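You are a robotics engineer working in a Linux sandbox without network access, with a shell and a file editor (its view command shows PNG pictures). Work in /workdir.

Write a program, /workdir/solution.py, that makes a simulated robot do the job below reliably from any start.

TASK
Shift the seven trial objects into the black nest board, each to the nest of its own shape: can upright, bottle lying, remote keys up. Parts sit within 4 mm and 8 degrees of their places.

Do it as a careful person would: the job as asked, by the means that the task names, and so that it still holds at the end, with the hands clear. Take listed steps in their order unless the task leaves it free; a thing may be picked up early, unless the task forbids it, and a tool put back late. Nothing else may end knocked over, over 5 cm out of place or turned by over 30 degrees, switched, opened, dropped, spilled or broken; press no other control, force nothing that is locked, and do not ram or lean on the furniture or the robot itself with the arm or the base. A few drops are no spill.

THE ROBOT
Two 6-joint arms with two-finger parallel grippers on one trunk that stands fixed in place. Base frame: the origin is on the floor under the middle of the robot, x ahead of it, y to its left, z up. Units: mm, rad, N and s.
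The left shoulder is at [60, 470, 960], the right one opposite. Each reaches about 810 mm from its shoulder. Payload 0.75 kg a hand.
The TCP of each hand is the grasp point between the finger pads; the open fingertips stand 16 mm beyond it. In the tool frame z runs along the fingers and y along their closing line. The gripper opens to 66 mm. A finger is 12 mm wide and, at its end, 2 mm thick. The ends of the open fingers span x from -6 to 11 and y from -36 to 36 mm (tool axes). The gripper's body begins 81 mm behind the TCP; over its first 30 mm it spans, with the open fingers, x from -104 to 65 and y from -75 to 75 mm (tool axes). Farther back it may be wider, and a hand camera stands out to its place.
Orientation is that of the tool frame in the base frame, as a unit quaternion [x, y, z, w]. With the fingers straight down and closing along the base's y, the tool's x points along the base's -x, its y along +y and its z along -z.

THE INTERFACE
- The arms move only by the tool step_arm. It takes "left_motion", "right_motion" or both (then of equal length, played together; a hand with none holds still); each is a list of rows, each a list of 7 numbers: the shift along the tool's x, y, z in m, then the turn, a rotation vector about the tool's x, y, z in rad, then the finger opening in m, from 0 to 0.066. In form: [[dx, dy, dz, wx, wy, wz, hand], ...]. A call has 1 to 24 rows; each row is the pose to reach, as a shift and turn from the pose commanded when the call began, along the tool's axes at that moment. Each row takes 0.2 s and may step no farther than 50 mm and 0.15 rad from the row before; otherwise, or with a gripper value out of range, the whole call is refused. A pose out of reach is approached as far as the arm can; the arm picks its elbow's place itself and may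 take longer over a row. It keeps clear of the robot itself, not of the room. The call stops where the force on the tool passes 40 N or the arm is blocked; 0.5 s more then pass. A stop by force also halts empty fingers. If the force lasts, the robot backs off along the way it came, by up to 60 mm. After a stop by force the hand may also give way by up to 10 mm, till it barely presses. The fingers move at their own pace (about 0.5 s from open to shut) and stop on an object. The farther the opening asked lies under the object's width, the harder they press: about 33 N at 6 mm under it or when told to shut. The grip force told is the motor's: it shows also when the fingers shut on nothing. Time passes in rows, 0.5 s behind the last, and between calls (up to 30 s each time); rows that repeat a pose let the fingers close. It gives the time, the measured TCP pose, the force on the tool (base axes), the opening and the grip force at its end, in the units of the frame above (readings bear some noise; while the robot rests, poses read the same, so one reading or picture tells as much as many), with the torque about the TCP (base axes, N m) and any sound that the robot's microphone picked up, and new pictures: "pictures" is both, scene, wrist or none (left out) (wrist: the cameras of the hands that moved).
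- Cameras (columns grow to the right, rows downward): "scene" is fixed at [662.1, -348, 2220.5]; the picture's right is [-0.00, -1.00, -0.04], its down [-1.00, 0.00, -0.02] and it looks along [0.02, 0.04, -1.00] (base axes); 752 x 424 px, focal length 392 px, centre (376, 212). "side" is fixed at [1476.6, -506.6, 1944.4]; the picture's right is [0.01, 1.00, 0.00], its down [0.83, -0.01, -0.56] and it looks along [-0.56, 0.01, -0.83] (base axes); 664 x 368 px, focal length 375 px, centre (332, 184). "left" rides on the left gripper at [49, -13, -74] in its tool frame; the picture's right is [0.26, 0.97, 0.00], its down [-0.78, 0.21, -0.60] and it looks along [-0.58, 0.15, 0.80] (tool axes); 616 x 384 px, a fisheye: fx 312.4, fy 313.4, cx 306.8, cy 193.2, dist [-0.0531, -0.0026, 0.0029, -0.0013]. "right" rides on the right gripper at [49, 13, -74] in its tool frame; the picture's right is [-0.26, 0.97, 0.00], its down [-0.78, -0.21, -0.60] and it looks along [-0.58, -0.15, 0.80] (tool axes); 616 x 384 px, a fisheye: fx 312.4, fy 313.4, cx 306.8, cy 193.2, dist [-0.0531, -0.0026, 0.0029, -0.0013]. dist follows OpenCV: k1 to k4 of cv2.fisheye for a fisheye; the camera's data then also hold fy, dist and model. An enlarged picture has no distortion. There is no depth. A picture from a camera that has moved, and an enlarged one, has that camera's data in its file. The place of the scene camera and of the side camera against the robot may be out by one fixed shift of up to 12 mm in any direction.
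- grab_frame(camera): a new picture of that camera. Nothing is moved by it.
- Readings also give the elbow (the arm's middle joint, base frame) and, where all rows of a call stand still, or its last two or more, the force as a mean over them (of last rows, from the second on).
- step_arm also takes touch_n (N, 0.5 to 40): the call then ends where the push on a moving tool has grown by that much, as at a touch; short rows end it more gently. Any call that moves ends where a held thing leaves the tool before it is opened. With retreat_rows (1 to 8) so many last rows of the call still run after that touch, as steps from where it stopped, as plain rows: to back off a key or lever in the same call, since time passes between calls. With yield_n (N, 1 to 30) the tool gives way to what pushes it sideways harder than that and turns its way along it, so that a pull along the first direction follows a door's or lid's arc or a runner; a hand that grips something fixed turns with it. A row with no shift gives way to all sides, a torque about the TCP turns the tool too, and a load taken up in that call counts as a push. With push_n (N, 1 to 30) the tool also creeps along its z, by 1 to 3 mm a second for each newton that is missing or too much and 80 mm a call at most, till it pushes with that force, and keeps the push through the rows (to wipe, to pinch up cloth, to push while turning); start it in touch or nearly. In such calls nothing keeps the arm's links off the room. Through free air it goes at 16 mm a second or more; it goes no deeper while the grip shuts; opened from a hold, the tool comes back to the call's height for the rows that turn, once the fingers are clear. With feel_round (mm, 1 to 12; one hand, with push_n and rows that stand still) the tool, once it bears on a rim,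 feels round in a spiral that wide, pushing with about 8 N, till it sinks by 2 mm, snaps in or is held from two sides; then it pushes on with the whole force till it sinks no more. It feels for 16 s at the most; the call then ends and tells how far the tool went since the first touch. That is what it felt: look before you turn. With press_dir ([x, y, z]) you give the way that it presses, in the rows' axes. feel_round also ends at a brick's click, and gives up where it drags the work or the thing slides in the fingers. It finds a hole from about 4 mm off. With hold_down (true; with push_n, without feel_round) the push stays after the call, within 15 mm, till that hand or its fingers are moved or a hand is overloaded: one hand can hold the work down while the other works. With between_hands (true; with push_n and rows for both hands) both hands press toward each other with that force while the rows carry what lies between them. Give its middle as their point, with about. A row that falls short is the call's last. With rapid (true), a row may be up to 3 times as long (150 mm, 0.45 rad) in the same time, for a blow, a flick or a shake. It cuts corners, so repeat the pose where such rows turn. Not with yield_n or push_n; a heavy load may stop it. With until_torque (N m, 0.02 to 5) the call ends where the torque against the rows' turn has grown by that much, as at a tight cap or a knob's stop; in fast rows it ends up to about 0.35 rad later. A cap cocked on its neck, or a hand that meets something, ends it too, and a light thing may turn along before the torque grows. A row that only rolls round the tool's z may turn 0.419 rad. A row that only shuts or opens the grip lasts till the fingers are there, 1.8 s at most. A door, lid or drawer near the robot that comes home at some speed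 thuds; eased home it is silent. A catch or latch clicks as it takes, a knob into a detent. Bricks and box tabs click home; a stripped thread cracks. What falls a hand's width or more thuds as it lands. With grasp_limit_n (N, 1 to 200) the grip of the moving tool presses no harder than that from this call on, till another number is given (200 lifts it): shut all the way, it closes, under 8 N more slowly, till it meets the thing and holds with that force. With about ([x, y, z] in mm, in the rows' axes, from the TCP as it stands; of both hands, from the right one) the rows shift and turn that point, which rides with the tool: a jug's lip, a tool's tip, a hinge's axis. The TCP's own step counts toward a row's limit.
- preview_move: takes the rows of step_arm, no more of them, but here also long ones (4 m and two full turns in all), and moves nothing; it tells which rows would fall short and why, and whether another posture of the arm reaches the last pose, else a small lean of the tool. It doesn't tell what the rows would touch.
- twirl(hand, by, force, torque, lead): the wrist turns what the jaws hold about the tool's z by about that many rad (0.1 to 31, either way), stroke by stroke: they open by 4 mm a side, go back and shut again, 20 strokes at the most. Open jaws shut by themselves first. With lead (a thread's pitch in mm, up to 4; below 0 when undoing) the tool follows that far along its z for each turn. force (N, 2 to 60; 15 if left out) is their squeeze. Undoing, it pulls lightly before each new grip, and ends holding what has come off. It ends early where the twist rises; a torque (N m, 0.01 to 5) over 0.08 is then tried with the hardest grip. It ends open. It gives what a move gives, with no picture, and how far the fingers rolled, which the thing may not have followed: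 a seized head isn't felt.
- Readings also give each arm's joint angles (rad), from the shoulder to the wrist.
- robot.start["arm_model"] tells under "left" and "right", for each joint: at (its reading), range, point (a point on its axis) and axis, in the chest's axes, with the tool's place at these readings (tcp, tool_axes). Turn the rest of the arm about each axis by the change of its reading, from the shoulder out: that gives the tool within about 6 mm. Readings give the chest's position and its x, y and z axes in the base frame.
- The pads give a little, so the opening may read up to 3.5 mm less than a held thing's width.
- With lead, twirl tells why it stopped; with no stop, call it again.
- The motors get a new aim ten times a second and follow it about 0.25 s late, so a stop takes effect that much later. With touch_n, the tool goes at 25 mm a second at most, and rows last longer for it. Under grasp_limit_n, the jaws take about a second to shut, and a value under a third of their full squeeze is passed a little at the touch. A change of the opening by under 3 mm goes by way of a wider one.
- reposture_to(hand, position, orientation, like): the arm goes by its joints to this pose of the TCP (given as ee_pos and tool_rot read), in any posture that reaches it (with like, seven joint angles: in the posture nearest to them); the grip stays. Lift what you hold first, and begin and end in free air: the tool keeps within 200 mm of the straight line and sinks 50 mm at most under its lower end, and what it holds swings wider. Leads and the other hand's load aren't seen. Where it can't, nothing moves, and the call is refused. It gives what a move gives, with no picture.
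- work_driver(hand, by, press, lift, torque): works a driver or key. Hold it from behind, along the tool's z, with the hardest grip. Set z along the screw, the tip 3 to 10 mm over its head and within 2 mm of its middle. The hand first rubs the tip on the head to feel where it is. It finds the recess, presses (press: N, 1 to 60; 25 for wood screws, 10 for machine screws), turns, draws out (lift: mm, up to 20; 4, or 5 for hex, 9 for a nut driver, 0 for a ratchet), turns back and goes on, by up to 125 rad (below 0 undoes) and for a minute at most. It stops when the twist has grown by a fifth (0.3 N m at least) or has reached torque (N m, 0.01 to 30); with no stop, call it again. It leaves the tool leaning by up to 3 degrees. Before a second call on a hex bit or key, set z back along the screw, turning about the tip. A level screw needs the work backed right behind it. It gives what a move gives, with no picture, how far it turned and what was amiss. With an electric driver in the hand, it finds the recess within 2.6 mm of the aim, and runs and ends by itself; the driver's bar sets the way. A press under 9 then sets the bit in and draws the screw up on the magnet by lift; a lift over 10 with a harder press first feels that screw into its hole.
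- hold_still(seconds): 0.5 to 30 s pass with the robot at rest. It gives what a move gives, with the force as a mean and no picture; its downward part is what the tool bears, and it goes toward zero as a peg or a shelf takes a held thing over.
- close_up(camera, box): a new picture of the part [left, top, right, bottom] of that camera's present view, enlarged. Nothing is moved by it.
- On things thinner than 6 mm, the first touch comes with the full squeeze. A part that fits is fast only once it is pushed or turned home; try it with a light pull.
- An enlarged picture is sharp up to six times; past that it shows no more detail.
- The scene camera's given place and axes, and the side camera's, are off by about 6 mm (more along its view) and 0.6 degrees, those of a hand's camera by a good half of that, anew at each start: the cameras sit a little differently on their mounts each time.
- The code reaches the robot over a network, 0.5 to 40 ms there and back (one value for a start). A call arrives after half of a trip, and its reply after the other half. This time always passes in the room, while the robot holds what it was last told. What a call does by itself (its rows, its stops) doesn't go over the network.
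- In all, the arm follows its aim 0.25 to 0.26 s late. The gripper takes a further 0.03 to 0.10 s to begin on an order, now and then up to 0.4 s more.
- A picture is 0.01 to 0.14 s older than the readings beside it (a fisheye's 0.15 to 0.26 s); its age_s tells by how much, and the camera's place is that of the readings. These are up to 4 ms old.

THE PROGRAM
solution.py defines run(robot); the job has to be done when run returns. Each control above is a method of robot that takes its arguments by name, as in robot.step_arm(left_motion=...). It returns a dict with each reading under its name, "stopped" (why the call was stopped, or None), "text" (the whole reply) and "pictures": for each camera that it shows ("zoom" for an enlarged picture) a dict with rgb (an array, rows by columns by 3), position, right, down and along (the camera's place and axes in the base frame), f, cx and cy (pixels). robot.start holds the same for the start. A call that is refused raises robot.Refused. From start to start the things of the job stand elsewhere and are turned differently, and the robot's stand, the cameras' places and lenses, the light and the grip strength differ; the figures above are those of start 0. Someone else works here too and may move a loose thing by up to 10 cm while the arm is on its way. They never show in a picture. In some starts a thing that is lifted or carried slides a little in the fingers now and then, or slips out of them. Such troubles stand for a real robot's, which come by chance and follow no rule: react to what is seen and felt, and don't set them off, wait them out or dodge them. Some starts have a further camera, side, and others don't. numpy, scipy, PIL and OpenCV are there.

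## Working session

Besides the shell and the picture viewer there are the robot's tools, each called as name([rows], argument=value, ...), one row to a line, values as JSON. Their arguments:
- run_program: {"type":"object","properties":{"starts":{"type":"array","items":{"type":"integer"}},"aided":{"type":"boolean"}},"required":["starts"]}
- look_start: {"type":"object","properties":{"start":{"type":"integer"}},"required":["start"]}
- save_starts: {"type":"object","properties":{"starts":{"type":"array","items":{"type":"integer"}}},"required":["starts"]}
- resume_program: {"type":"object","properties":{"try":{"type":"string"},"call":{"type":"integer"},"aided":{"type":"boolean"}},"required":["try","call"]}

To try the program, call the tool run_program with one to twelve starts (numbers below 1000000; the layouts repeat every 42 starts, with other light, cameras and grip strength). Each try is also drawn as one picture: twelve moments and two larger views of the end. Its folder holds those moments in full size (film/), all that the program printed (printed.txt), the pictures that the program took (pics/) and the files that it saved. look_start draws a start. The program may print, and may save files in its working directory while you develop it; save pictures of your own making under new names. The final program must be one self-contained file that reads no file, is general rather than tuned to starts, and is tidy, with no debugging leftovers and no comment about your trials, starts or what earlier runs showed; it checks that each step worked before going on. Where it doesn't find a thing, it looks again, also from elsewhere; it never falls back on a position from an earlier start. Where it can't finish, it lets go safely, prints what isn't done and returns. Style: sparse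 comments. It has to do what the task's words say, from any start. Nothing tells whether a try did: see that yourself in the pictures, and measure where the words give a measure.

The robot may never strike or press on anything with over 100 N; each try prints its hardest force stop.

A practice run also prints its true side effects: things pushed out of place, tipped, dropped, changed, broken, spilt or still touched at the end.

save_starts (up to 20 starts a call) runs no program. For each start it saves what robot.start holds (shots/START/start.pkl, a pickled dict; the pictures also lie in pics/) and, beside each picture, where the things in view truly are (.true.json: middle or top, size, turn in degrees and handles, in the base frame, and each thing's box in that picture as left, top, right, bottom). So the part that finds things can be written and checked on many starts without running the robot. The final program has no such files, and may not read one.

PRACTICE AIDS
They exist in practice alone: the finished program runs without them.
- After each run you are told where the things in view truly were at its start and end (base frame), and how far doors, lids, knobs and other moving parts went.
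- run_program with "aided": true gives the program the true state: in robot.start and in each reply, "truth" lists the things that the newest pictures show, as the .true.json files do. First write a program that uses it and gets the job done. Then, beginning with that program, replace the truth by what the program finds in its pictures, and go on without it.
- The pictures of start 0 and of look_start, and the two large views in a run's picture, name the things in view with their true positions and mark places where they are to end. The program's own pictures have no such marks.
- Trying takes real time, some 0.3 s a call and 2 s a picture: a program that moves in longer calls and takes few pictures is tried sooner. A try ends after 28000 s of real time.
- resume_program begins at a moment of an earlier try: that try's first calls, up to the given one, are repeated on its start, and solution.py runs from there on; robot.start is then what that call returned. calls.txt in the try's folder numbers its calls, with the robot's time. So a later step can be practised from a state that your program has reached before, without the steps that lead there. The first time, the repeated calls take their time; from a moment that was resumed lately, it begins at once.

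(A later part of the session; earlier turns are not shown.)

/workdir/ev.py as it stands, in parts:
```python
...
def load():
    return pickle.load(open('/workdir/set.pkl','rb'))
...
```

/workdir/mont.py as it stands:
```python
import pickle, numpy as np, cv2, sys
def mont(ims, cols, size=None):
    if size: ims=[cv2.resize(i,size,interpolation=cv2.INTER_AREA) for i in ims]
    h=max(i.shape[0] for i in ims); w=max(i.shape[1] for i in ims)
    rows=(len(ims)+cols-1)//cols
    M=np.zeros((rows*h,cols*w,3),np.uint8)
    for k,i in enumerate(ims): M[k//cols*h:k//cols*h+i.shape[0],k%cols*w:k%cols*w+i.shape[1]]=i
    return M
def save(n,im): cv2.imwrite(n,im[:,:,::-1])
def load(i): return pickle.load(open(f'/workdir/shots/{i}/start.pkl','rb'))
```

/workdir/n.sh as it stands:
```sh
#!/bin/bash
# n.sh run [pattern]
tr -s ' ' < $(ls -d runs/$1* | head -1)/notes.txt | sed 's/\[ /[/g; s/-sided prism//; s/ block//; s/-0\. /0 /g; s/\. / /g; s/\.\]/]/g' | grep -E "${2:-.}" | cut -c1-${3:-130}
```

run_program(starts=[43,71,74,76,80,62,64,45], aided=true)

```text
start 43: the program ran to its end; ended at 499 s after 281 calls; force stops 0; side effects: none; picture: runs/017_start43/film.png
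truly, at the start (base frame, mm): mini can middle [328.0, 164.0, 794.0], turned 79.0 degrees; mini bottle middle [351.0, 257.0, 768.0], turned -176.0 degrees; mini remote middle [514.0, 222.0, 759.0], turned -54.0 degrees; wooden cube middle [399.0, 66.0, 767.0], turned 45.0 degrees; three-sided prism middle [419.0, 161.0, 768.0], turned -95.0 degrees; six-sided prism middle [275.0, 39.0, 771.0], turned 78.0 degrees; oval block middle [484.0, 88.0, 765.0], turned 95.0 degrees; wooden peg middle [543.0, -20.0, 793.0], turned -90.0 degrees; peg board middle [545.0, -80.0, 764.0], turned -88.0 degrees; wooden peg middle [610.0, -78.0, 785.0], turned -90.0 degrees; wooden peg middle [617.0, -138.0, 785.0], turned -90.0 degrees; tennis ball middle [545.0, -314.0, 787.0], turned -100.0 degrees; turntable run button middle [638.0, 45.0, 790.0], slid to -0.0 (shut 0.0, open 2.0); small grey tray middle [545.0, -314.0, 761.0], turned -100.0 degrees; letter block middle [705.0, -95.0, 767.0], turned -78.0 degrees
truly, at the end (base frame, mm): mini can middle [340.0, -236.0, 800.0], turned -110.0 degrees; mini bottle middle [432.0, -44.0, 774.0], turned 96.0 degrees; mini remote middle [432.0, -195.0, 765.0], turned -90.0 degrees; wooden cube middle [337.0, -171.0, 773.0], turned -90.0 degrees; three-sided prism middle [337.0, -117.0, 774.0], turned -90.0 degrees; six-sided prism middle [337.0, -60.0, 777.0], turned 150.0 degrees; oval block middle [338.0, -3.0, 771.0], turned -90.0 degrees; tennis ball middle [545.0, -314.0, 787.0], turned -100.0 degrees
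truly, parts that move: turntable run button slides from 0 (shut) to 2 (open) mm: -0 at the start, -0 to -0 on the way, -0 at the end; turntable platter turns from 0 (shut) to 360 (open) degrees: 0 at the start, 0 to 0 on the way, 0 at the end
All seven objects are in their nests.

start 71: the program ran to its end; ended at 464 s after 264 calls; force stops 0; side effects: none; picture: runs/017_start71/film.png
truly, at the start (base frame, mm): mini can middle [357.0, -81.0, 794.0], turned -41.0 degrees; mini bottle middle [396.0, 115.0, 768.0], turned 180.0 degrees; mini remote middle [558.0, 85.0, 759.0], turned 38.0 degrees; wooden cube middle [482.0, -92.0, 767.0], turned -63.0 degrees; three-sided prism middle [464.0, 24.0, 768.0], turned -105.0 degrees; six-sided prism middle [564.0, -91.0, 771.0], turned 19.0 degrees; oval block middle [582.0, -13.0, 765.0], turned -88.0 degrees; wooden peg middle [593.0, -170.0, 793.0], turned -90.0 degrees; peg board middle [595.0, -230.0, 764.0], turned -88.0 degrees; wooden peg middle [660.0, -228.0, 785.0], turned -90.0 degrees
truly, at the end (base frame, mm): mini can middle [389.0, -386.0, 800.0], turned -85.0 degrees; mini bottle middle [483.0, -195.0, 774.0], turned 97.0 degrees; mini remote middle [481.0, -346.0, 765.0], turned -90.0 degrees; wooden cube middle [388.0, -321.0, 773.0], turned 91.0 degrees; three-sided prism middle [379.0, -260.0, 774.0], turned 30.0 degrees; six-sided prism middle [388.0, -209.0, 777.0], turned -90.0 degrees; oval block middle [389.0, -153.0, 771.0], turned 90.0 degrees
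truly, parts that move: turntable run button slides from 0 (shut) to 2 (open) mm: -0 at the start, -0 to -0 on the way, -0 at the end; turntable platter turns from 0 (shut) to 360 (open) degrees: 0 at the start, 0 to 0 on the way, 0 at the end
All seven objects are in their nests.

start 74: the program ran to its end; ended at 660 s after 365 calls; force stops 0; side effects: none; picture: runs/017_start74/film.png
truly, at the start (base frame, mm): mini can middle [333.0, -3.0, 794.0], turned 161.0 degrees; mini bottle middle [411.0, 164.0, 768.0], turned -169.0 degrees; mini remote middle [538.0, 157.0, 759.0], turned -3.0 degrees; wooden cube middle [476.0, 6.0, 767.0], turned 159.0 degrees; three-sided prism middle [437.0, 83.0, 768.0], turned -111.0 degrees; six-sided prism middle [547.0, -39.0, 771.0], turned 67.0 degrees; oval block middle [601.0, 76.0, 765.0], turned 16.0 degrees; wooden peg middle [593.0, -120.0, 793.0], turned -90.0 degrees; peg board middle [595.0, -180.0, 764.0], turned -88.0 degrees; wooden peg middle [660.0, -178.0, 785.0], turned -90.0 degrees; wooden peg middle [667.0, -238.0, 785.0], turned -90.0 degrees; turntable run button middle [688.0, -55.0, 790.0], slid to -0.0 (shut 0.0, open 2.0); tennis ball middle [651.0, -370.0, 787.0], turned -92.0 degrees; small grey tray middle [651.0, -370.0, 761.0], turned -92.0 degrees; letter block middle [755.0, -195.0, 767.0], turned -78.0 degrees
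truly, at the end (base frame, mm): mini can middle [387.0, -336.0, 800.0], turned -168.0 degrees; mini bottle middle [483.0, -144.0, 774.0], turned 96.0 degrees; mini remote middle [482.0, -294.0, 765.0], turned -90.0 degrees; wooden cube middle [388.0, -271.0, 773.0], turned 178.0 degrees; three-sided prism middle [388.0, -216.0, 774.0], turned -88.0 degrees; six-sided prism middle [389.0, -160.0, 777.0], turned 29.0 degrees; oval block middle [389.0, -101.0, 771.0], turned -90.0 degrees
truly, parts that move: turntable run button slides from 0 (shut) to 2 (open) mm: -0 at the start, -0 to -0 on the way, -0 at the end; turntable platter turns from 0 (shut) to 360 (open) degrees: 0 at the start, 0 to 0 on the way, 0 at the end
All seven objects are in their nests.

start 76: the program ran to its end; ended at 494 s after 278 calls; force stops 0; side effects: none; picture: runs/017_start76/film.png
truly, at the start (base frame, mm): mini can middle [408.0, 140.0, 794.0], turned -51.0 degrees; mini bottle middle [432.0, 244.0, 768.0], turned -178.0 degrees; mini remote middle [575.0, 226.0, 759.0], turned -161.0 degrees; wooden cube middle [467.0, 68.0, 767.0], turned 77.0 degrees; three-sided prism middle [534.0, 75.0, 768.0], turned 49.0 degrees; six-sided prism middle [396.0, 57.0, 771.0], turned -40.0 degrees; oval block middle [624.0, 95.0, 765.0], turned -122.0 degrees; wooden peg middle [643.0, -20.0, 793.0], turned -90.0 degrees; peg board middle [645.0, -80.0, 764.0], turned -88.0 degrees; wooden peg middle [710.0, -78.0, 785.0], turned -90.0 degrees; wooden peg middle [717.0, -138.0, 785.0], turned -90.0 degrees; turntable run button middle [738.0, 45.0, 790.0], slid to -0.0 (shut 0.0, open 2.0); tennis ball middle [710.0, -249.0, 787.0], turned -89.0 degrees
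truly, at the end (base frame, mm): mini can middle [437.0, -234.0, 800.0], turned 85.0 degrees; mini bottle middle [533.0, -44.0, 774.0], turned 96.0 degrees; mini remote middle [532.0, -195.0, 765.0], turned -90.0 degrees; wooden cube middle [437.0, -171.0, 773.0], turned -90.0 degrees; three-sided prism middle [429.0, -122.0, 774.0], turned 150.0 degrees; six-sided prism middle [438.0, -61.0, 777.0], turned -30.0 degrees; oval block middle [437.0, -2.0, 771.0], turned -89.0 degrees
truly, parts that move: turntable run button slides from 0 (shut) to 2 (open) mm: -0 at the start, -0 to -0 on the way, -0 at the end; turntable platter turns from 0 (shut) to 360 (open) degrees: 0 at the start, 0 to 0 on the way, 0 at the end
All seven objects are in their nests.

start 80: the program ran to its end; ended at 526 s after 298 calls; force stops 0; side effects: none; picture: runs/017_start80/film.png
truly, at the start (base frame, mm): mini can middle [410.0, 99.0, 794.0], turned -41.0 degrees; mini bottle middle [436.0, 236.0, 768.0], turned -178.0 degrees; mini remote middle [598.0, 253.0, 759.0], turned -161.0 degrees; wooden cube middle [520.0, 88.0, 767.0], turned -65.0 degrees; three-sided prism middle [540.0, 174.0, 768.0], turned -147.0 degrees; six-sided prism middle [612.0, 164.0, 771.0], turned -178.0 degrees; oval block middle [588.0, 79.0, 765.0], turned -134.0 degrees; wooden peg middle [643.0, -20.0, 793.0], turned -90.0 degrees; peg board middle [645.0, -80.0, 764.0], turned -88.0 degrees; wooden peg middle [710.0, -78.0, 785.0], turned -90.0 degrees; tennis ball middle [667.0, -270.0, 787.0], turned -86.0 degrees; wooden peg middle [717.0, -138.0, 785.0], turned -90.0 degrees; small grey tray middle [667.0, -270.0, 761.0], turned -86.0 degrees; turntable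 run button middle [738.0, 45.0, 790.0], slid to -0.0 (shut 0.0, open 2.0)
truly, at the end (base frame, mm): mini can middle [440.0, -235.0, 800.0], turned 95.0 degrees; mini bottle middle [531.0, -44.0, 774.0], turned 97.0 degrees; mini remote middle [531.0, -194.0, 765.0], turned -90.0 degrees; wooden cube middle [438.0, -172.0, 773.0], turned -90.0 degrees; three-sided prism middle [428.0, -113.0, 774.0], turned 30.0 degrees; six-sided prism middle [439.0, -61.0, 777.0], turned 151.0 degrees; oval block middle [438.0, -3.0, 771.0], turned -90.0 degrees
truly, parts that move: turntable run button slides from 0 (shut) to 2 (open) mm: -0 at the start, -0 to -0 on the way, -0 at the end; turntable platter turns from 0 (shut) to 360 (open) degrees: 0 at the start, 0 to 0 on the way, 0 at the end
All seven objects are in their nests.

start 62: the program ran to its end; ended at 604 s after 358 calls; force stops 0; side effects: none; picture: runs/017_start62/film.png
truly, at the start (base frame, mm): mini can middle [454.0, 106.0, 794.0], turned -91.0 degrees; mini bottle middle [385.0, 200.0, 768.0], turned 171.0 degrees; mini remote middle [551.0, 139.0, 759.0], turned 0.0 degrees; wooden cube middle [441.0, 45.0, 767.0], turned -8.0 degrees; three-sided prism middle [529.0, 42.0, 768.0], turned -134.0 degrees; six-sided prism middle [320.0, 29.0, 771.0], turned 104.0 degrees; oval block middle [354.0, 119.0, 765.0], turned -44.0 degrees; wooden peg middle [593.0, -70.0, 793.0], turned -90.0 degrees; peg board middle [595.0, -130.0, 764.0], turned -88.0 degrees; wooden peg middle [660.0, -128.0, 785.0], turned -90.0 degrees; tennis ball middle [584.0, -322.0, 787.0], turned -73.0 degrees; wooden peg middle [667.0, -188.0, 785.0], turned -90.0 degrees; small grey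 tray middle [584.0, -322.0, 761.0], turned -73.0 degrees; turntable run button middle [688.0, -5.0, 790.0], slid to -0.0 (shut 0.0, open 2.0)
truly, at the end (base frame, mm): mini can middle [388.0, -286.0, 800.0], turned 50.0 degrees; mini bottle middle [482.0, -94.0, 774.0], turned 97.0 degrees; mini remote middle [483.0, -244.0, 765.0], turned -90.0 degrees; wooden cube middle [387.0, -222.0, 773.0], turned 180.0 degrees; three-sided prism middle [387.0, -168.0, 774.0], turned -90.0 degrees; six-sided prism middle [388.0, -111.0, 777.0], turned 90.0 degrees; oval block middle [387.0, -51.0, 771.0], turned -90.0 degrees
truly, parts that move: turntable run button slides from 0 (shut) to 2 (open) mm: -0 at the start, -0 to -0 on the way, -0 at the end; turntable platter turns from 0 (shut) to 360 (open) degrees: 0 at the start, 0 to 0 on the way, 0 at the end
All seven objects are in their nests.

start 64: the program ran to its end; ended at 509 s after 300 calls; force stops 0; side effects: none; picture: runs/017_start64/film.png
truly, at the start (base frame, mm): mini can middle [377.0, 46.0, 794.0], turned -26.0 degrees; mini bottle middle [385.0, 165.0, 768.0], turned 178.0 degrees; mini remote middle [532.0, 151.0, 759.0], turned 123.0 degrees; wooden cube middle [436.0, -41.0, 767.0], turned 57.0 degrees; three-sided prism middle [515.0, 49.0, 768.0], turned -157.0 degrees; six-sided prism middle [367.0, -45.0, 771.0], turned 92.0 degrees; oval block middle [563.0, -30.0, 765.0], turned 160.0 degrees; wooden peg middle [593.0, -120.0, 793.0], turned -90.0 degrees; peg board middle [595.0, -180.0, 764.0], turned -88.0 degrees; wooden peg middle [660.0, -178.0, 785.0], turned -90.0 degrees; tennis ball middle [596.0, -362.0, 787.0], turned -103.0 degrees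; turntable run button middle [688.0, -55.0, 790.0], slid to -0.0 (shut 0.0, open 2.0)
truly, at the end (base frame, mm): mini can middle [389.0, -337.0, 800.0], turned 147.0 degrees; mini bottle middle [483.0, -145.0, 774.0], turned 95.0 degrees; mini remote middle [482.0, -295.0, 765.0], turned -90.0 degrees; wooden cube middle [389.0, -271.0, 773.0], turned -90.0 degrees; three-sided prism middle [387.0, -215.0, 774.0], turned -90.0 degrees; six-sided prism middle [389.0, -160.0, 777.0], turned 90.0 degrees; oval block middle [388.0, -102.0, 771.0], turned 90.0 degrees; tennis ball middle [596.0, -362.0, 787.0], turned -103.0 degrees
truly, parts that move: turntable run button slides from 0 (shut) to 2 (open) mm: -0 at the start, -0 to -0 on the way, -0 at the end; turntable platter turns from 0 (shut) to 360 (open) degrees: 0 at the start, 0 to 0 on the way, 0 at the end
All seven objects are in their nests.

start 45: the program ran to its end; ended at 494 s after 271 calls; force stops 0; side effects: none; picture: runs/017_start45/film.png
truly, at the start (base frame, mm): mini can middle [422.0, 59.0, 794.0], turned 134.0 degrees; mini bottle middle [388.0, 144.0, 768.0], turned -170.0 degrees; mini remote middle [558.0, 155.0, 759.0], turned -170.0 degrees; wooden cube middle [473.0, -41.0, 767.0], turned 43.0 degrees; three-sided prism middle [541.0, -38.0, 768.0], turned 176.0 degrees; six-sided prism middle [403.0, -19.0, 771.0], turned -54.0 degrees; oval block middle [515.0, 47.0, 765.0], turned -157.0 degrees; wooden peg middle [593.0, -120.0, 793.0], turned -90.0 degrees; peg board middle [595.0, -180.0, 764.0], turned -88.0 degrees; wooden peg middle [660.0, -178.0, 785.0], turned -90.0 degrees; wooden peg middle [667.0, -238.0, 785.0], turned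 -90.0 degrees; tennis ball middle [604.0, -378.0, 787.0], turned -65.0 degrees; turntable run button middle [688.0, -55.0, 790.0], slid to -0.0 (shut 0.0, open 2.0); small grey tray middle [604.0, -378.0, 761.0], turned -65.0 degrees
truly, at the end (base frame, mm): mini can middle [385.0, -336.0, 800.0], turned -50.0 degrees; mini bottle middle [483.0, -145.0, 774.0], turned 96.0 degrees; mini remote middle [481.0, -295.0, 765.0], turned -90.0 degrees; wooden cube middle [387.0, -272.0, 773.0], turned -90.0 degrees; three-sided prism middle [379.0, -212.0, 774.0], turned 30.0 degrees; six-sided prism middle [389.0, -160.0, 777.0], turned -30.0 degrees; oval block middle [388.0, -102.0, 771.0], turned 90.0 degrees
truly, parts that move: turntable run button slides from 0 (shut) to 2 (open) mm: -0 at the start, -0 to -0 on the way, -0 at the end; turntable platter turns from 0 (shut) to 360 (open) degrees: 0 at the start, 0 to 0 on the way, 0 at the end
All seven objects are in their nests.
```

```bash
cd /workdir; for s in 43 71 74 76 80 62 64 45; do echo "== $s"; ./n.sh 017_start$s 'MISS|TROUBLE|not loc|missing|Error|cpu|False \[' 150 | grep -v located\ .*False; done; python3 - <<'E'
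import pickle,numpy as np,glob
for s in (43,71,74,76,80,62,64,45):
    st=pickle.load(open(f'/workdir/runs/017_start{s}/states.pkl','rb')) if False else None
E
```

```text
== 43
 5 missing []
107 MISS
181 MISS
223 PLAN remote left 4.50 False [0 -0.1]
cpu 89
== 71
 5 missing []
102 MISS
112 MISS
127 PLAN bottle left 3.13 False [0 0]
207 PLAN remote left 7.82 False [5.9 11.9]
cpu 112
== 74
 5 missing []
 19 TROUBLE stopped in row 13 (right hand): the held thing left the tool; the commanded pose is now the measured one
 25 missing []
 28 TROUBLE the can is not where it was
 34 missing []
 47 MISS
 52 MISS
 62 MISS
130 PLAN bottle left 3.16 False [0 0.1]
183 PLAN remote left 3.70 False [-6 0.5]
257 PLAN cube left 4.63 False [24 0.2]
309 PLAN oval left 6.36 False [30 -0]
cpu 172
== 76
 5 missing []
168 PLAN three left 5.31 False [18 -0.4]
221 PLAN remote left 5.95 False [0 0.3]
cpu 96
== 80
 5 missing []
 87 PLAN three left 4.49 False [-6 0]
137 PLAN cube left 4.82 False [12 0.1]
191 PLAN bottle left 6.11 False [0 0]
241 PLAN remote left 6.15 False [6 -0]
cpu 102
== 62
 5 missing []
112 not located left 28/1.00
145 PLAN bottle left 3.93 False [0 0.1]
197 PLAN three left 4.14 False [18 0.1]
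252 PLAN remote left 4.49 False [-12 -0.1]
338 MISS
cpu 111
== 64
 5 missing []
 85 PLAN bottle left 3.22 False [0 0]
138 PLAN three left 3.74 False [-12 -0.3]
190 PLAN remote left 3.83 False [-6 -0.1]
233 MISS
cpu 117
== 45
 5 missing []
110 PLAN bottle left 3.23 False [0 0]
130 not located left 36/0.75 8/0.75
163 PLAN remote left 4.16 False [-12 0.5]
216 PLAN oval left 4.67 False [18 0.2]
cpu 119
```

```bash
cd /workdir; cat dev.py tr.py show.py; ls runs/017_start74; du -sh runs; df -h . | tail -1
```

```text
import sys, glob, pickle, time, numpy as np, cv2
sys.path.insert(0,'/workdir/src'); np.set_printoptions(precision=2,suppress=True,linewidth=170)
from mont import *
from e_find import *
def overlay(view,samples,k=1,gamma=0.75):
    im=(255*np.clip(view.rgb,0,1)**gamma).astype(np.uint8)
    if k!=1: im=cv2.resize(im,None,fx=k,fy=k,interpolation=cv2.INTER_CUBIC)
    if len(samples):
        off,ok=view.edges(samples,4)
        for p,o,f in zip(view.project(samples[:,:3]),off,ok):
            c=(0,255,0) if f and abs(o)<2 else (255,0,255)
            cv2.circle(im,tuple(((p+.5)*k*16-8).astype(int)),16,c,-1,cv2.LINE_AA,4)
    return im
NM={'mini can':'can','mini bottle':'bottle','mini remote':'remote','wooden cube':'cube'}
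SH={s.name:s for s in SHAPES}
def true_pose(t):
    n=NM.get(t['name'],t['name']); a=t['yaw']*DEG; c=np.array(t['centre'],float); c[2]=SH[n].resting(TABLE*Z,np.eye(3))[2,3]
    if n=='bottle': a+=np.pi
    if n in('oval block','six-sided prism','three-sided prism'): a+=np.pi/2
    if n=='three-sided prism': c-=rot_z(a)@[5.9,0,0]
    return n,frame(c,rot_z(a))
def truths(T): return dict(true_pose(t) for t in T if NM.get(t['name'],t['name']) in SH)
def off(shape,a,b):
    return min((twist_to(a@t,b) for t in shape.turns),key=lambda w:norm(w[3:]))*[1,1,1,1/DEG,1/DEG,1/DEG]
class Run:
    def __init__(s,d):
        d=glob.glob('/workdir/runs/'+d+'*')[0]; s.d=d; s.L=pickle.load(open(d+'/log.pkl','rb')); s.S=pickle.load(open(d+'/states.pkl','rb'))
    def pic(s,i,cam='zoom'):
        p=s.L[i][2]['pictures'][cam]; return dict(p,rgb=cv2.imdecode(p['rgb'],1))
    def view(s,i,tool_frame=False):
        st=s.S[i]; fingers=[(Solid(finger_corners(st['width'],side)),inverse(st['mount'])) for side in (1,-1)]
        if tool_frame: return View(s.pic(i),st['mount'],fingers)
        if st['load']: fingers.append((SH[st['load']].solid,inverse(st['grip']@st['mount'])))
        return View(s.pic(i),st['tool']@st['mount'],fingers)
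    def items(s,i):
        st=s.S[i]; return [Item(BOARD,st['board'])]+[Item(SH[n],p) for n,p in st['poses'].items() if p is not None and n!=st['load']]
    def show(s,i,dots=True):
        if i not in s.S: 
            p=s.pic(i); im=p['rgb'].copy()
        else:
            v=s.view(i); its=s.items(i); st=s.S[i]; S=[visible(v,m,its) for m in its]
            if st['load']:
                v.screens=v.screens[:2]; S.append(visible(v,Item(SH[st['load']],st['tool']@inverse(st['grip'])),[]))
            im=overlay(v,np.vstack(S) if dots else [])
        cv2.putText(im,str(i),(5,25),0,0.8,(255,255,0),2); return im
from dev import *
r=Run(sys.argv[1]); a,b=int(sys.argv[3]),int(sys.argv[4]); prev=None
for i,(n,k,rep) in enumerate(r.L):
    if a<=i<=b and isinstance(rep,dict):
        for t in rep.get('truth') or []:
            if sys.argv[2] in t['name']:
                s=(t['centre'],t['yaw'],t.get('tilt'),t.get('foot_top_z'))
                if s!=prev: print(i,n,*s,rep.get('left_width'),rep.get('right_width'))
                prev=s
from dev import *
r=Run(sys.argv[1]); ids=[int(a) for a in sys.argv[2:] if a.lstrip('-').isdigit()]
save('v/a.png',mont([r.show(abs(i),i>0) for i in ids],3 if len(ids)!=4 else 2))
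calls.txt
film
film.png
log.pkl
notes.txt
pics
printed.txt
solution.py
states.pkl
2.2G	runs
/dev/vda        252G  4.8G   77G   6% /
```

```bash
cd /workdir; ./n.sh 017_start74 . 170 | head -90; python3 tr.py 017_start74 can 0 75
```

```text
 3 board scene [435.6 -215.4 750 ] -0.22
 4 found cube 0.90 0.00 [43.6 226.5 17 ] [0 0 1] 0.20
 4 found three 0.95 0.00 [-0.4 305.2 18 ] [0 0 1] 0.20
 4 found six 1.00 0.00 [115 181.4 21 ] [0 0 1] 0.20
 4 found oval 1.00 0.00 [168.4 296.6 14.9] [0 0 1] 0.20
 4 found remote 1.00 0.00 [106.4 377.7 9.4] [0 0 1] 0.20
 4 found bottle 0.88 0.00 [-20.8 384.7 17.6] [0 0 1] 0.20
 4 found can 0.75 0.00 [-101.2 216.9 44 ] [0 0 1] 0.20
 5 board side [422.1 -219.4 750 ] -0.29
 5 missing []
 5 PLAN can right 0.00 True [0 0]
 7 mount right 142 0.98 [-6.5 -1 6.5 0 -0.1 0.1]
 7 located right True [7.1 1.9 -0.7 -2.7 -0.7 0.1] boa 548/0.98 cub 45/1.00 six 64/0.73 ova 44/0.98 rem 66/0.91 can 162/0.85
 10 located right False [-0.9 -0.7 -0.1 0 0.1 0 ] boa 200/0.98 thr 76/0.83 six 21/1.00 rem 77/0.96 bot 119/0.82 can 154/0.81
 10 sits can [-54 332.9 -6.1] 0.01
 12 located right False [-0.2 0 -0.7 -0.1 0.1 0 ] boa 161/0.93 thr 78/0.86 rem 121/0.92 bot 123/0.82 can 165/0.82
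 12 sits can [-54 332.9 -6.1] 0.01
 14 grasp [0.8 -1.8 -1 -0.2 0.3 -0.1]
 15 width 49.00 49.19
 17 HELD can 204 0.80 [-0.2 -0.2 0.1 -0.1 0.2 -0.2] 49.00
 19 TROUBLE stopped in row 13 (right hand): the held thing left the tool; the commanded pose is now the measured one
 25 located right False [0.3 0.4 -0.2 -0.1 -0.1 -0.1] boa 556/0.97 six 46/0.80 ova 45/1.00
 25 found can 0.73 0.00 [-10.6 131.3 46.5] [-0.9 0 0.4] 6.00
 25 missing []
 25 PLAN can right 2.37 True [-30 0.4]
 28 located right False [-0.5 0.5 1 0.1 0.1 0.1] boa 243/0.76 cub 46/1.00 thr 48/1.00 six 75/0.81 rem 74/0.95 bot 82/0.91 can 265/0.18
 28 TROUBLE the can is not where it was
 34 located right False [-0.4 -0.2 -0.5 0 0 0.1] boa 533/0.92 cub 70/0.97 six 64/0.80 ova 44/0.98 rem 70/0.86
 34 found can 0.80 0.00 [-30.3 82.1 58.5] [0 0 1] 6.00
 34 missing []
 34 PLAN can right 0.03 True [0 -1.4]
 37 located right False [-0.2 0.5 0.5 0 0.1 -0.1] boa 488/0.99 cub 45/1.00 thr 48/0.98 six 40/0.65 ova 44/0.98 rem 74/0.86 bot 87/0.91 can 153/0.85
 37 sits can [13.4 198.4 10.1] 0.66
 39 located right False [0.4 -0.1 -0.6 0 0 0 ] boa 422/0.99 cub 45/1.00 thr 48/1.00 six 26/0.77 ova 44/0.98 rem 76/0.95 bot 90/0.92 can 167/0.86
 39 sits can [13.7 198.6 8.9] 0.32
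 41 grasp [0 0.5 0 0.2 0.1 0.1]
 42 width 49.20 49.20
 44 HELD can 208 0.76 [-0.6 -0.9 -1.1 0.2 -0.2 0.3] 49.20
 47 held can 216 0.48 [1.5 -0.3 12.4 -1.5 4.8 0.1] 49.20
 47 located right False [1.2 0.1 0.3 -0.1 -0.1 -0.2] boa 248/1.00
 47 MISS
 49 HELD can 207 0.29 [-0.2 0.4 0.9 -0.8 0.4 -0.1] 49.20
 52 held can 227 0.48 [1.7 -0.3 10.3 -2.7 5.4 0.2] 49.20
 52 located right False [0.4 0.1 0.4 0 -0.1 0 ] boa 222/0.99
 52 MISS
 54 HELD can 212 0.37 [0.4 -0.8 6.9 -2.8 0.7 0.5] 49.20
 57 held can 225 0.39 [1 0.8 1.6 -0.9 3.3 -0.4] 49.20
 57 located right False [-0.8 -0.1 0 0 0 0.1] boa 136/1.00
 58 aim 17.00 [2.8 1.1 3.3 0.2 -0.6 -0.1]
 59 held can 220 0.31 [-0.1 -0.1 0.1 0 0.1 -0.1] 49.20
 59 located right False [-0.5 -0.4 -0.4 0 0 0 ] boa 211/0.98
 60 aim 13.00 [4.1 0.5 6.1 0.3 -1 0 ]
 61 down 5 [8.1 2.6 13 0.9 -2.4 0.3]
 62 held can 222 0.32 [-0.1 0 -0.1 0.1 0.1 0 ] 49.20
 62 located right False [0.2 0.7 0.9 0 0 0 ] boa 271/0.97
 62 bottom [9.6 3.8 18.8 0.8 -2.4 0.4] 0.00
 62 sits can [9.6 3.8 16.8] 2.59
 62 MISS
 64 HELD can 206 0.81 [-5.5 2 9.4 -0.1 -0.2 1.3] 49.20
 67 held can 207 0.83 [0 0 -0.1 0 0.1 0.3] 49.20
 67 located right False [0.3 0.1 -0.2 0 0 0 ] boa 129/1.00
 68 aim 17.00 [0.5 -0.4 -4 0 0.2 0.2]
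 69 held can 207 0.82 [0 0.1 0 -0.1 0 0.1] 49.20
 69 located right False [0.5 -0.3 0.4 0 0 0 ] boa 194/0.98
 70 aim 13.00 [0.7 0.3 0.2 0.2 0 0 ]
 71 down 5 [0.1 0.1 -1.6 0 -0.1 -0.4]
 72 down 0.50 [-0.4 0 0.5 -0.2 0.2 -0.4]
 73 held can 185 0.94 [0.2 0.1 0 0 0.3 0.2] 49.20
 73 located right False [-0.7 -0.3 -0.5 0 0.1 0 ] boa 169/0.96
 73 bottom [-1.4 -0.5 0.4 -0.3 0.5 -0.6] 0.00
 73 sits can [-1.4 -0.5 0 ] 0.53
 76 located right False [0.3 0.7 -0.3 0.1 0 0 ] boa 256/1.00 can 173/0.88
 76 sits can [-2.1 -1.2 -0.1] 2.47
 77 PLAN cube right 0.94 True [18 -0]
 81 located right False [-0.1 1.3 0.7 0.1 -0.1 0 ] boa 169/0.95 cub 52/0.00 thr 79/0.99 ova 33/1.00 rem 21/1.00 bot 70/0.64
 81 found cube 0.94 0.00 [108 253.8 16.3] [0 0 1] 6.00
 81 sits cube [153.2 305.2 -6.7] 19.26
 81 PLAN six right 1.61 True [-24 -0]
 85 located right False [-0.6 -1.2 -0.3 -0.1 0 -0.1] boa 32/1.00 cub 51/1.00 six 100/0.90 ova 17/1.00
 85 sits six [160 120.9 -6.1] 22.65
 87 located right False [0.2 0 0.2 0 0 0 ] boa 32/1.00 cub 28/1.00 six 114/1.00 ova 19/1.00
 87 sits six [160 120.9 -6.1] 22.33
 89 grasp [-0.2 0.8 -0.3 0.2 0.1 0.1]
 90 width 33.50 34.64
 92 HELD six 91 0.91 [-0.1 -0.2 -0.1 -0.3 -0.2 -0.1] 33.50
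 96 held six 92 0.80 [0.1 0.1 -0.1 0 0 0.2] 33.50
 96 located right False [0.1 -0.5 -0.7 0.1 0 0.3] boa 402/0.96
 97 aim 17.00 [-0.2 -0.3 -0.9 0 0.2 0.3]
 98 held six 92 0.74 [0.1 0 -0.1 0.1 0 0.2] 33.50
 98 located right False [0.3 0.3 0.4 0 0 -0.1] boa 377/0.95
0 start [333.0, -3.0, 794.0] 161.0 0 [750.0, 838.0] 65.9 66.0
15 step_arm [334.0, -4.0, 794.0] 161.0 0 [750.0, 838.0] 65.9 49.0
16 step_arm [333.0, -7.0, 810.0] 161.0 1 [766.0, 855.0] 65.9 49.0
18 step_arm [332.0, -8.0, 817.0] 161.0 1 [772.0, 862.0] 65.9 49.0
19 step_arm [400.0, -137.0, 810.0] -135.0 0 [766.0, 854.0] 65.9 0.0
42 step_arm [402.0, -137.0, 810.0] -134.0 0 [766.0, 854.0] 65.9 49.2
43 step_arm [400.0, -140.0, 829.0] -135.0 1 [784.0, 873.0] 65.9 49.2
45 step_arm [396.0, -331.0, 814.0] 176.0 3 [768.0, 860.0] 65.9 49.2
46 step_arm [395.0, -332.0, 814.0] 176.0 3 [768.0, 859.0] 65.9 49.2
47 close_up [394.0, -332.0, 814.0] 176.0 3 [768.0, 859.0] None None
48 step_arm [392.0, -333.0, 863.0] 177.0 3 [818.0, 908.0] 65.9 49.2
50 step_arm [395.0, -333.0, 814.0] 177.0 3 [768.0, 859.0] 65.9 49.2
51 step_arm [394.0, -333.0, 813.0] 177.0 3 [768.0, 859.0] 65.9 49.2
53 step_arm [392.0, -333.0, 863.0] 177.0 3 [818.0, 909.0] 65.9 49.2
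55 step_arm [394.0, -330.0, 818.0] -168.0 2 [773.0, 863.0] 65.9 49.2
56 step_arm [392.0, -331.0, 819.0] -168.0 2 [774.0, 864.0] 65.9 49.2
58 step_arm [398.0, -330.0, 810.0] -168.0 6 [763.0, 856.0] 65.9 49.2
60 step_arm [399.0, -329.0, 810.0] -169.0 4 [764.0, 856.0] 65.9 49.2
61 step_arm [402.0, -328.0, 810.0] -169.0 0 [766.0, 854.0] 65.9 49.2
63 step_arm [397.0, -330.0, 851.0] -168.0 1 [806.0, 895.0] 65.9 49.2
65 step_arm [386.0, -339.0, 827.0] -168.0 0 [783.0, 871.0] 65.9 49.2
66 step_arm [385.0, -338.0, 829.0] -168.0 0 [785.0, 873.0] 65.9 49.2
68 step_arm [389.0, -336.0, 813.0] -167.0 1 [769.0, 858.0] 65.9 49.2
70 step_arm [389.0, -335.0, 813.0] -167.0 1 [768.0, 857.0] 65.9 49.2
71 step_arm [388.0, -336.0, 802.0] -168.0 1 [758.0, 846.0] 65.9 49.2
72 step_arm [387.0, -336.0, 800.0] -168.0 0 [756.0, 844.0] 65.9 49.2
```

```bash
cd /workdir; for a in "43 95 112" "43 168 186" "71 92 120" "62 326 345" "64 222 240"; do set -- $a; echo "== $a"; ./n.sh 017_start$1 'HELD|held|aim|down|bottom|sits|MISS|PLAN' 130 | awk -v a=$2 -v b=$3 '$1>=a && $1<=b'; done
```

```text
== 43 95 112
 97 HELD bottle 159 0.45 [-4.5 0.5 9.4 -1.5 -3.5 0.1] 35.00
102 held bottle 148 0.64 [-1.3 0.9 3.7 -1.9 -0.9 1 ] 34.30
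103 aim 17.00 [0.7 0.8 -1.8 0.1 0 0.3]
104 held bottle 147 0.65 [0 0.1 0.2 -0.2 0.1 -0.1] 34.30
105 aim 13.00 [0.2 0 1.4 -0.2 -0.1 0 ]
106 down 5 [-0.1 -1.5 3.9 -0.4 -0.3 -0.1]
107 held bottle 147 0.51 [0 0 0.1 0 -0.3 -0.5] 34.10
107 bottom [1 -1.2 8.9 -0.1 -0.1 0.3] 0.00
107 sits bottle [1 -1.2 6.9] 0.37
107 MISS
109 HELD bottle 162 0.92 [-1.1 1.8 6.5 1 2 -1 ] 34.10
112 held bottle 162 0.92 [0 0 0 0 0 0] 34.10
== 43 168 186
170 HELD three 73 0.97 [2.1 2.3 -0.8 1.5 2.4 0.6] 34.00
175 held three 75 0.89 [2.2 -0.2 0.5 -0.2 3.1 0.5] 33.90
176 aim 17.00 [-0.5 1.2 -1.4 0.1 0 0 ]
177 held three 75 0.93 [0.1 0.1 0.1 -0.4 0.3 -0.2] 33.90
178 aim 13.00 [-0.8 1 -1.1 0.4 0.2 0.1]
179 down 5 [0 0.1 1.9 0 -0.2 -0.2]
180 down 0.50 [0.2 -0.8 4.7 -0.2 -0.2 -0.1]
181 held three 55 0.98 [0 0 0 -0.1 0.1 -0.1] 33.90
181 bottom [0.6 -1 7.2 -0.4 -0.1 -0.1] 1.55
181 sits three [0.6 -1 3.7] 0.37
181 MISS
183 HELD three 74 0.97 [-0.1 0.1 0.1 -0.3 0.2 -0.1] 33.90
== 71 92 120
 92 HELD six 48 1.00 [0.8 -0.1 0 0 0 0.1] 33.30
 96 held six 49 1.00 [0 0.2 -0.2 -0.4 0.3 -0.1] 33.30
 97 aim 17.00 [0.9 0.6 -1.9 0 0.1 -0.2]
 98 held six 49 1.00 [1 0.2 -0.5 -0.9 2.9 -0.5] 33.30
 99 aim 13.00 [0 1.3 0.9 0.1 0 0.3]
100 down 5 [1 0.5 3.3 0.1 -0.3 0 ]
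101 down 0.50 [-0.3 0 6.1 0.2 -0.2 0 ]
102 held six 39 1.00 [-0.1 0 0 -0.2 -0.1 0 ] 33.30
102 bottom [-0.4 -0.4 6.8 0.4 -0.1 -0.2] 0.00
102 sits six [-0.4 -0.4 4.8] 0.44
102 MISS
104 HELD six 49 0.88 [0.4 -0.2 0 0 1.5 0 ] 33.30
107 held six 50 0.86 [0 0 0 0.1 0.1 0 ] 33.30
108 aim 17.00 [1.6 0.4 -1.7 -0.2 -0.1 0.1]
109 held six 60 0.93 [1.2 1.1 -0.5 -0.3 1.3 -0.2] 33.30
110 aim 13.00 [0.4 0.6 0.7 0 0.1 -0.2]
111 down 5 [1.9 0.8 5.2 0.4 -0.6 -0.2]
112 held six 51 0.90 [-0.3 0 -0.2 -0.1 0.1 -0.1] 33.30
112 bottom [2.4 0.7 10.4 0.4 -0.5 -0.2] 0.00
112 sits six [2.4 0.7 8.4] 0.64
112 MISS
114 HELD six 49 0.94 [-2.2 -1.2 0.8 1.6 -4.2 0.5] 33.30
117 held six 49 0.96 [0.1 -0.1 0 0.2 0.2 0.1] 33.30
118 aim 17.00 [1.2 1.5 0.6 0.2 -0.2 0.2]
119 held six 49 0.98 [0.9 0.3 -0.4 -1 2.7 -0.4] 33.30
120 aim 13.00 [1.8 -1.7 1.1 0.1 -0.3 -0.3]
== 62 326 345
327 sits remote [-113.7 292 -6 ] 29.96
329 sits remote [-113.6 292.1 -6.2] 29.95
334 HELD remote 188 0.99 [-1 -0.1 -0.7 0.1 0 0.1] 31.30
338 held remote 184 0.64 [1.8 -1 5 -0.7 -3.3 -1.7] 30.80
338 MISS
340 HELD remote 189 0.62 [1.8 -1.6 5 0.3 -3.2 -0.9] 30.80
343 held remote 191 0.63 [0 0 0.1 -0.1 -0.2 0.3] 30.80
344 aim 17.00 [0.4 0.5 -0.5 0.1 0.1 0 ]
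345 held remote 191 0.66 [0 0 0.1 -0.2 -0.2 0.2] 30.80
== 64 222 240
223 sits remote [-107.8 293.3 -5.6] 149.99
228 HELD remote 182 0.96 [0.2 -0.1 -0.1 0.7 -0.1 -0.7] 31.30
233 held remote 176 0.79 [-1.7 -0.8 14.5 -0.8 10.3 0.4] 31.40
233 MISS
235 HELD remote 179 0.96 [0.8 -0.2 11.1 0 16.2 1.7] 31.40
238 held remote 178 0.94 [0 0 0.1 -0.2 0 0 ] 31.40
239 aim 17.00 [1.2 0.5 0 -0.1 -0.2 -0.2]
240 held remote 178 0.90 [0 0 0 -0.1 -0.1 0 ] 31.40
```

```bash
cd /workdir; python3 show.py 017_start74 44 47 49 52 54 64
```

```text
(no output)
```

View /workdir/v/a.png

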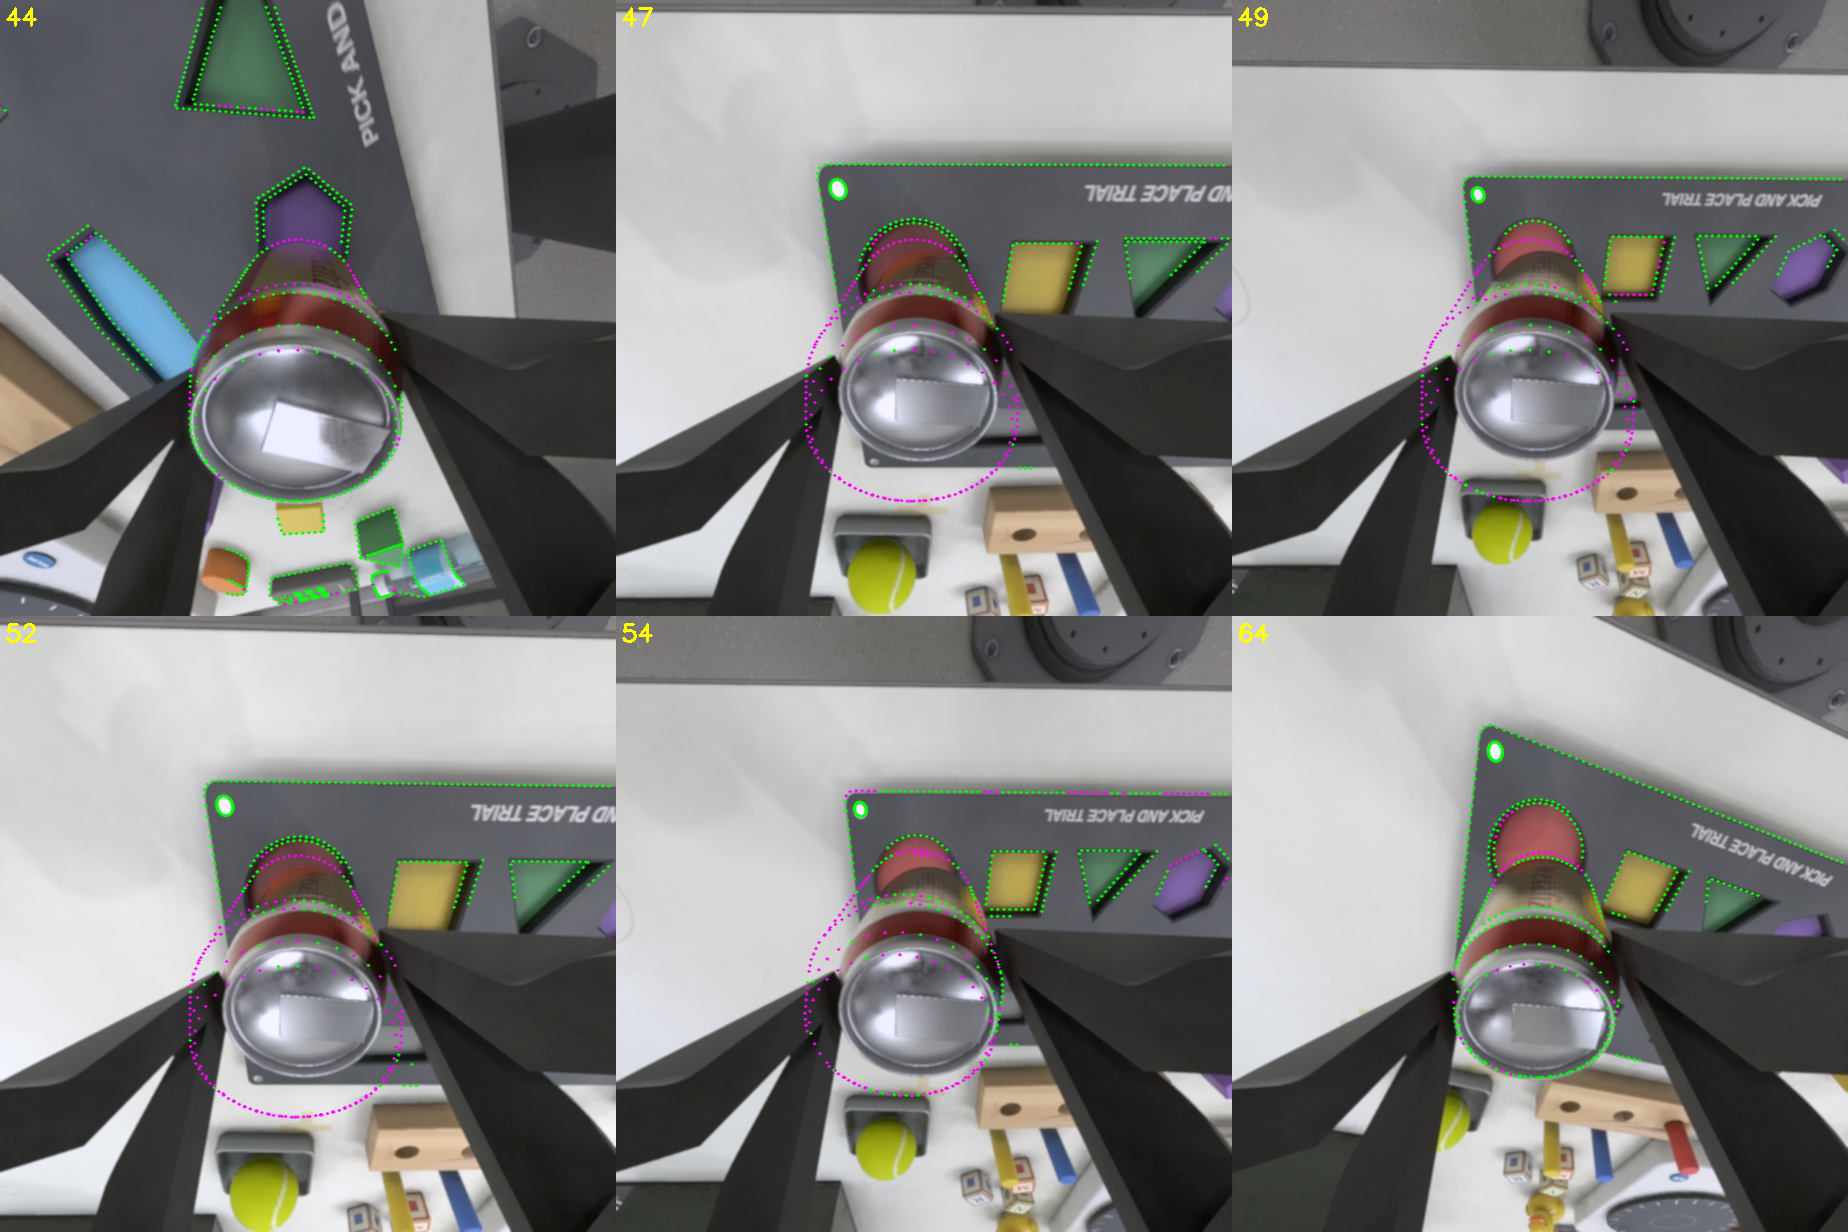

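```bash
cd /workdir; python3 show.py 017_start71 92 96 98 104 109 119;  python3 tr.py 017_start71 six 85 126; cp v/a.png v/b.png; python3 show.py 017_start43 97 102 109 170 175 181; python3 tr.py 017_start43 bottle 90 120;
```

```text
85 close_up [564.0, -91.0, 771.0] 19.0 0 [750.0, 792.0] None None
91 step_arm [564.0, -92.0, 790.0] 19.0 1 [769.0, 812.0] 66.0 33.3
93 step_arm [562.0, -94.0, 825.0] 19.0 1 [804.0, 847.0] 66.0 33.3
94 step_arm [388.0, -210.0, 827.0] -90.0 1 [805.0, 848.0] 66.0 33.3
95 step_arm [389.0, -208.0, 817.0] -90.0 0 [796.0, 838.0] 66.0 33.3
97 step_arm [390.0, -209.0, 792.0] -90.0 1 [771.0, 814.0] 66.0 33.3
99 step_arm [389.0, -209.0, 791.0] -90.0 3 [768.0, 813.0] 66.0 33.3
100 step_arm [390.0, -210.0, 785.0] -90.0 4 [763.0, 808.0] 66.0 33.3
101 step_arm [388.0, -210.0, 784.0] -90.0 4 [761.0, 806.0] 66.0 33.3
103 step_arm [387.0, -211.0, 831.0] -90.0 3 [808.0, 853.0] 66.0 33.3
105 step_arm [390.0, -208.0, 826.0] -90.0 5 [803.0, 849.0] 66.0 33.3
106 step_arm [388.0, -209.0, 816.0] -89.0 5 [793.0, 839.0] 66.0 33.3
108 step_arm [391.0, -209.0, 792.0] -90.0 5 [769.0, 815.0] 66.0 33.3
110 step_arm [391.0, -209.0, 789.0] -90.0 6 [766.0, 813.0] 66.0 33.3
111 step_arm [393.0, -209.0, 787.0] -90.0 5 [763.0, 810.0] 66.0 33.3
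113 step_arm [393.0, -210.0, 832.0] -90.0 5 [809.0, 855.0] 66.0 33.3
115 step_arm [387.0, -211.0, 824.0] -90.0 1 [802.0, 845.0] 66.0 33.3
116 step_arm [389.0, -208.0, 818.0] -90.0 1 [796.0, 839.0] 66.0 33.3
118 step_arm [389.0, -209.0, 795.0] -90.0 1 [773.0, 816.0] 66.0 33.3
120 step_arm [390.0, -211.0, 791.0] -91.0 3 [768.0, 813.0] 66.0 33.3
121 step_arm [388.0, -211.0, 780.0] -90.0 3 [758.0, 802.0] 66.0 33.3
122 step_arm [388.0, -210.0, 778.0] -90.0 3 [756.0, 800.0] 66.0 33.3
124 step_arm [388.0, -209.0, 777.0] -90.0 0 [756.0, 798.0] 66.0 50.5
90 close_up [351.0, 257.0, 768.0] -176.0 90 [750.0, 786.0] None None
95 step_arm [351.0, 256.0, 768.0] -133.0 90 [750.0, 786.0] 35.2 51.7
96 step_arm [351.0, 257.0, 777.0] 108.0 90 [758.0, 795.0] 35.0 51.7
98 step_arm [350.0, 257.0, 835.0] 115.0 90 [816.0, 853.0] 35.0 51.7
99 step_arm [411.0, 100.0, 831.0] -35.0 121 [786.0, 877.0] 35.0 51.7
100 step_arm [428.0, -45.0, 822.0] -104.0 88 [802.0, 843.0] 34.3 51.7
101 step_arm [430.0, -46.0, 792.0] -89.0 87 [771.0, 813.0] 34.3 51.7
103 step_arm [431.0, -47.0, 782.0] -68.0 86 [760.0, 805.0] 34.3 51.7
105 step_arm [431.0, -47.0, 782.0] -65.0 86 [759.0, 805.0] 34.3 51.7
106 step_arm [432.0, -48.0, 776.0] -41.0 88 [755.0, 797.0] 34.1 51.7
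107 close_up [432.0, -48.0, 776.0] -41.0 88 [755.0, 796.0] None None
108 step_arm [428.0, -46.0, 820.0] -47.0 89 [800.0, 839.0] 34.1 51.7
110 step_arm [431.0, -45.0, 804.0] 21.0 90 [785.0, 823.0] 34.1 51.7
111 step_arm [433.0, -46.0, 804.0] 8.0 90 [786.0, 823.0] 34.1 51.7
113 step_arm [433.0, -46.0, 792.0] 4.0 90 [774.0, 811.0] 34.1 51.7
115 step_arm [432.0, -46.0, 787.0] -6.0 90 [769.0, 806.0] 34.1 51.7
116 step_arm [432.0, -45.0, 777.0] 19.0 90 [758.0, 795.0] 34.1 51.7
117 step_arm [433.0, -45.0, 775.0] 5.0 90 [756.0, 794.0] 34.1 51.7
119 step_arm [432.0, -44.0, 774.0] 96.0 90 [756.0, 792.0] 51.1 51.7
```

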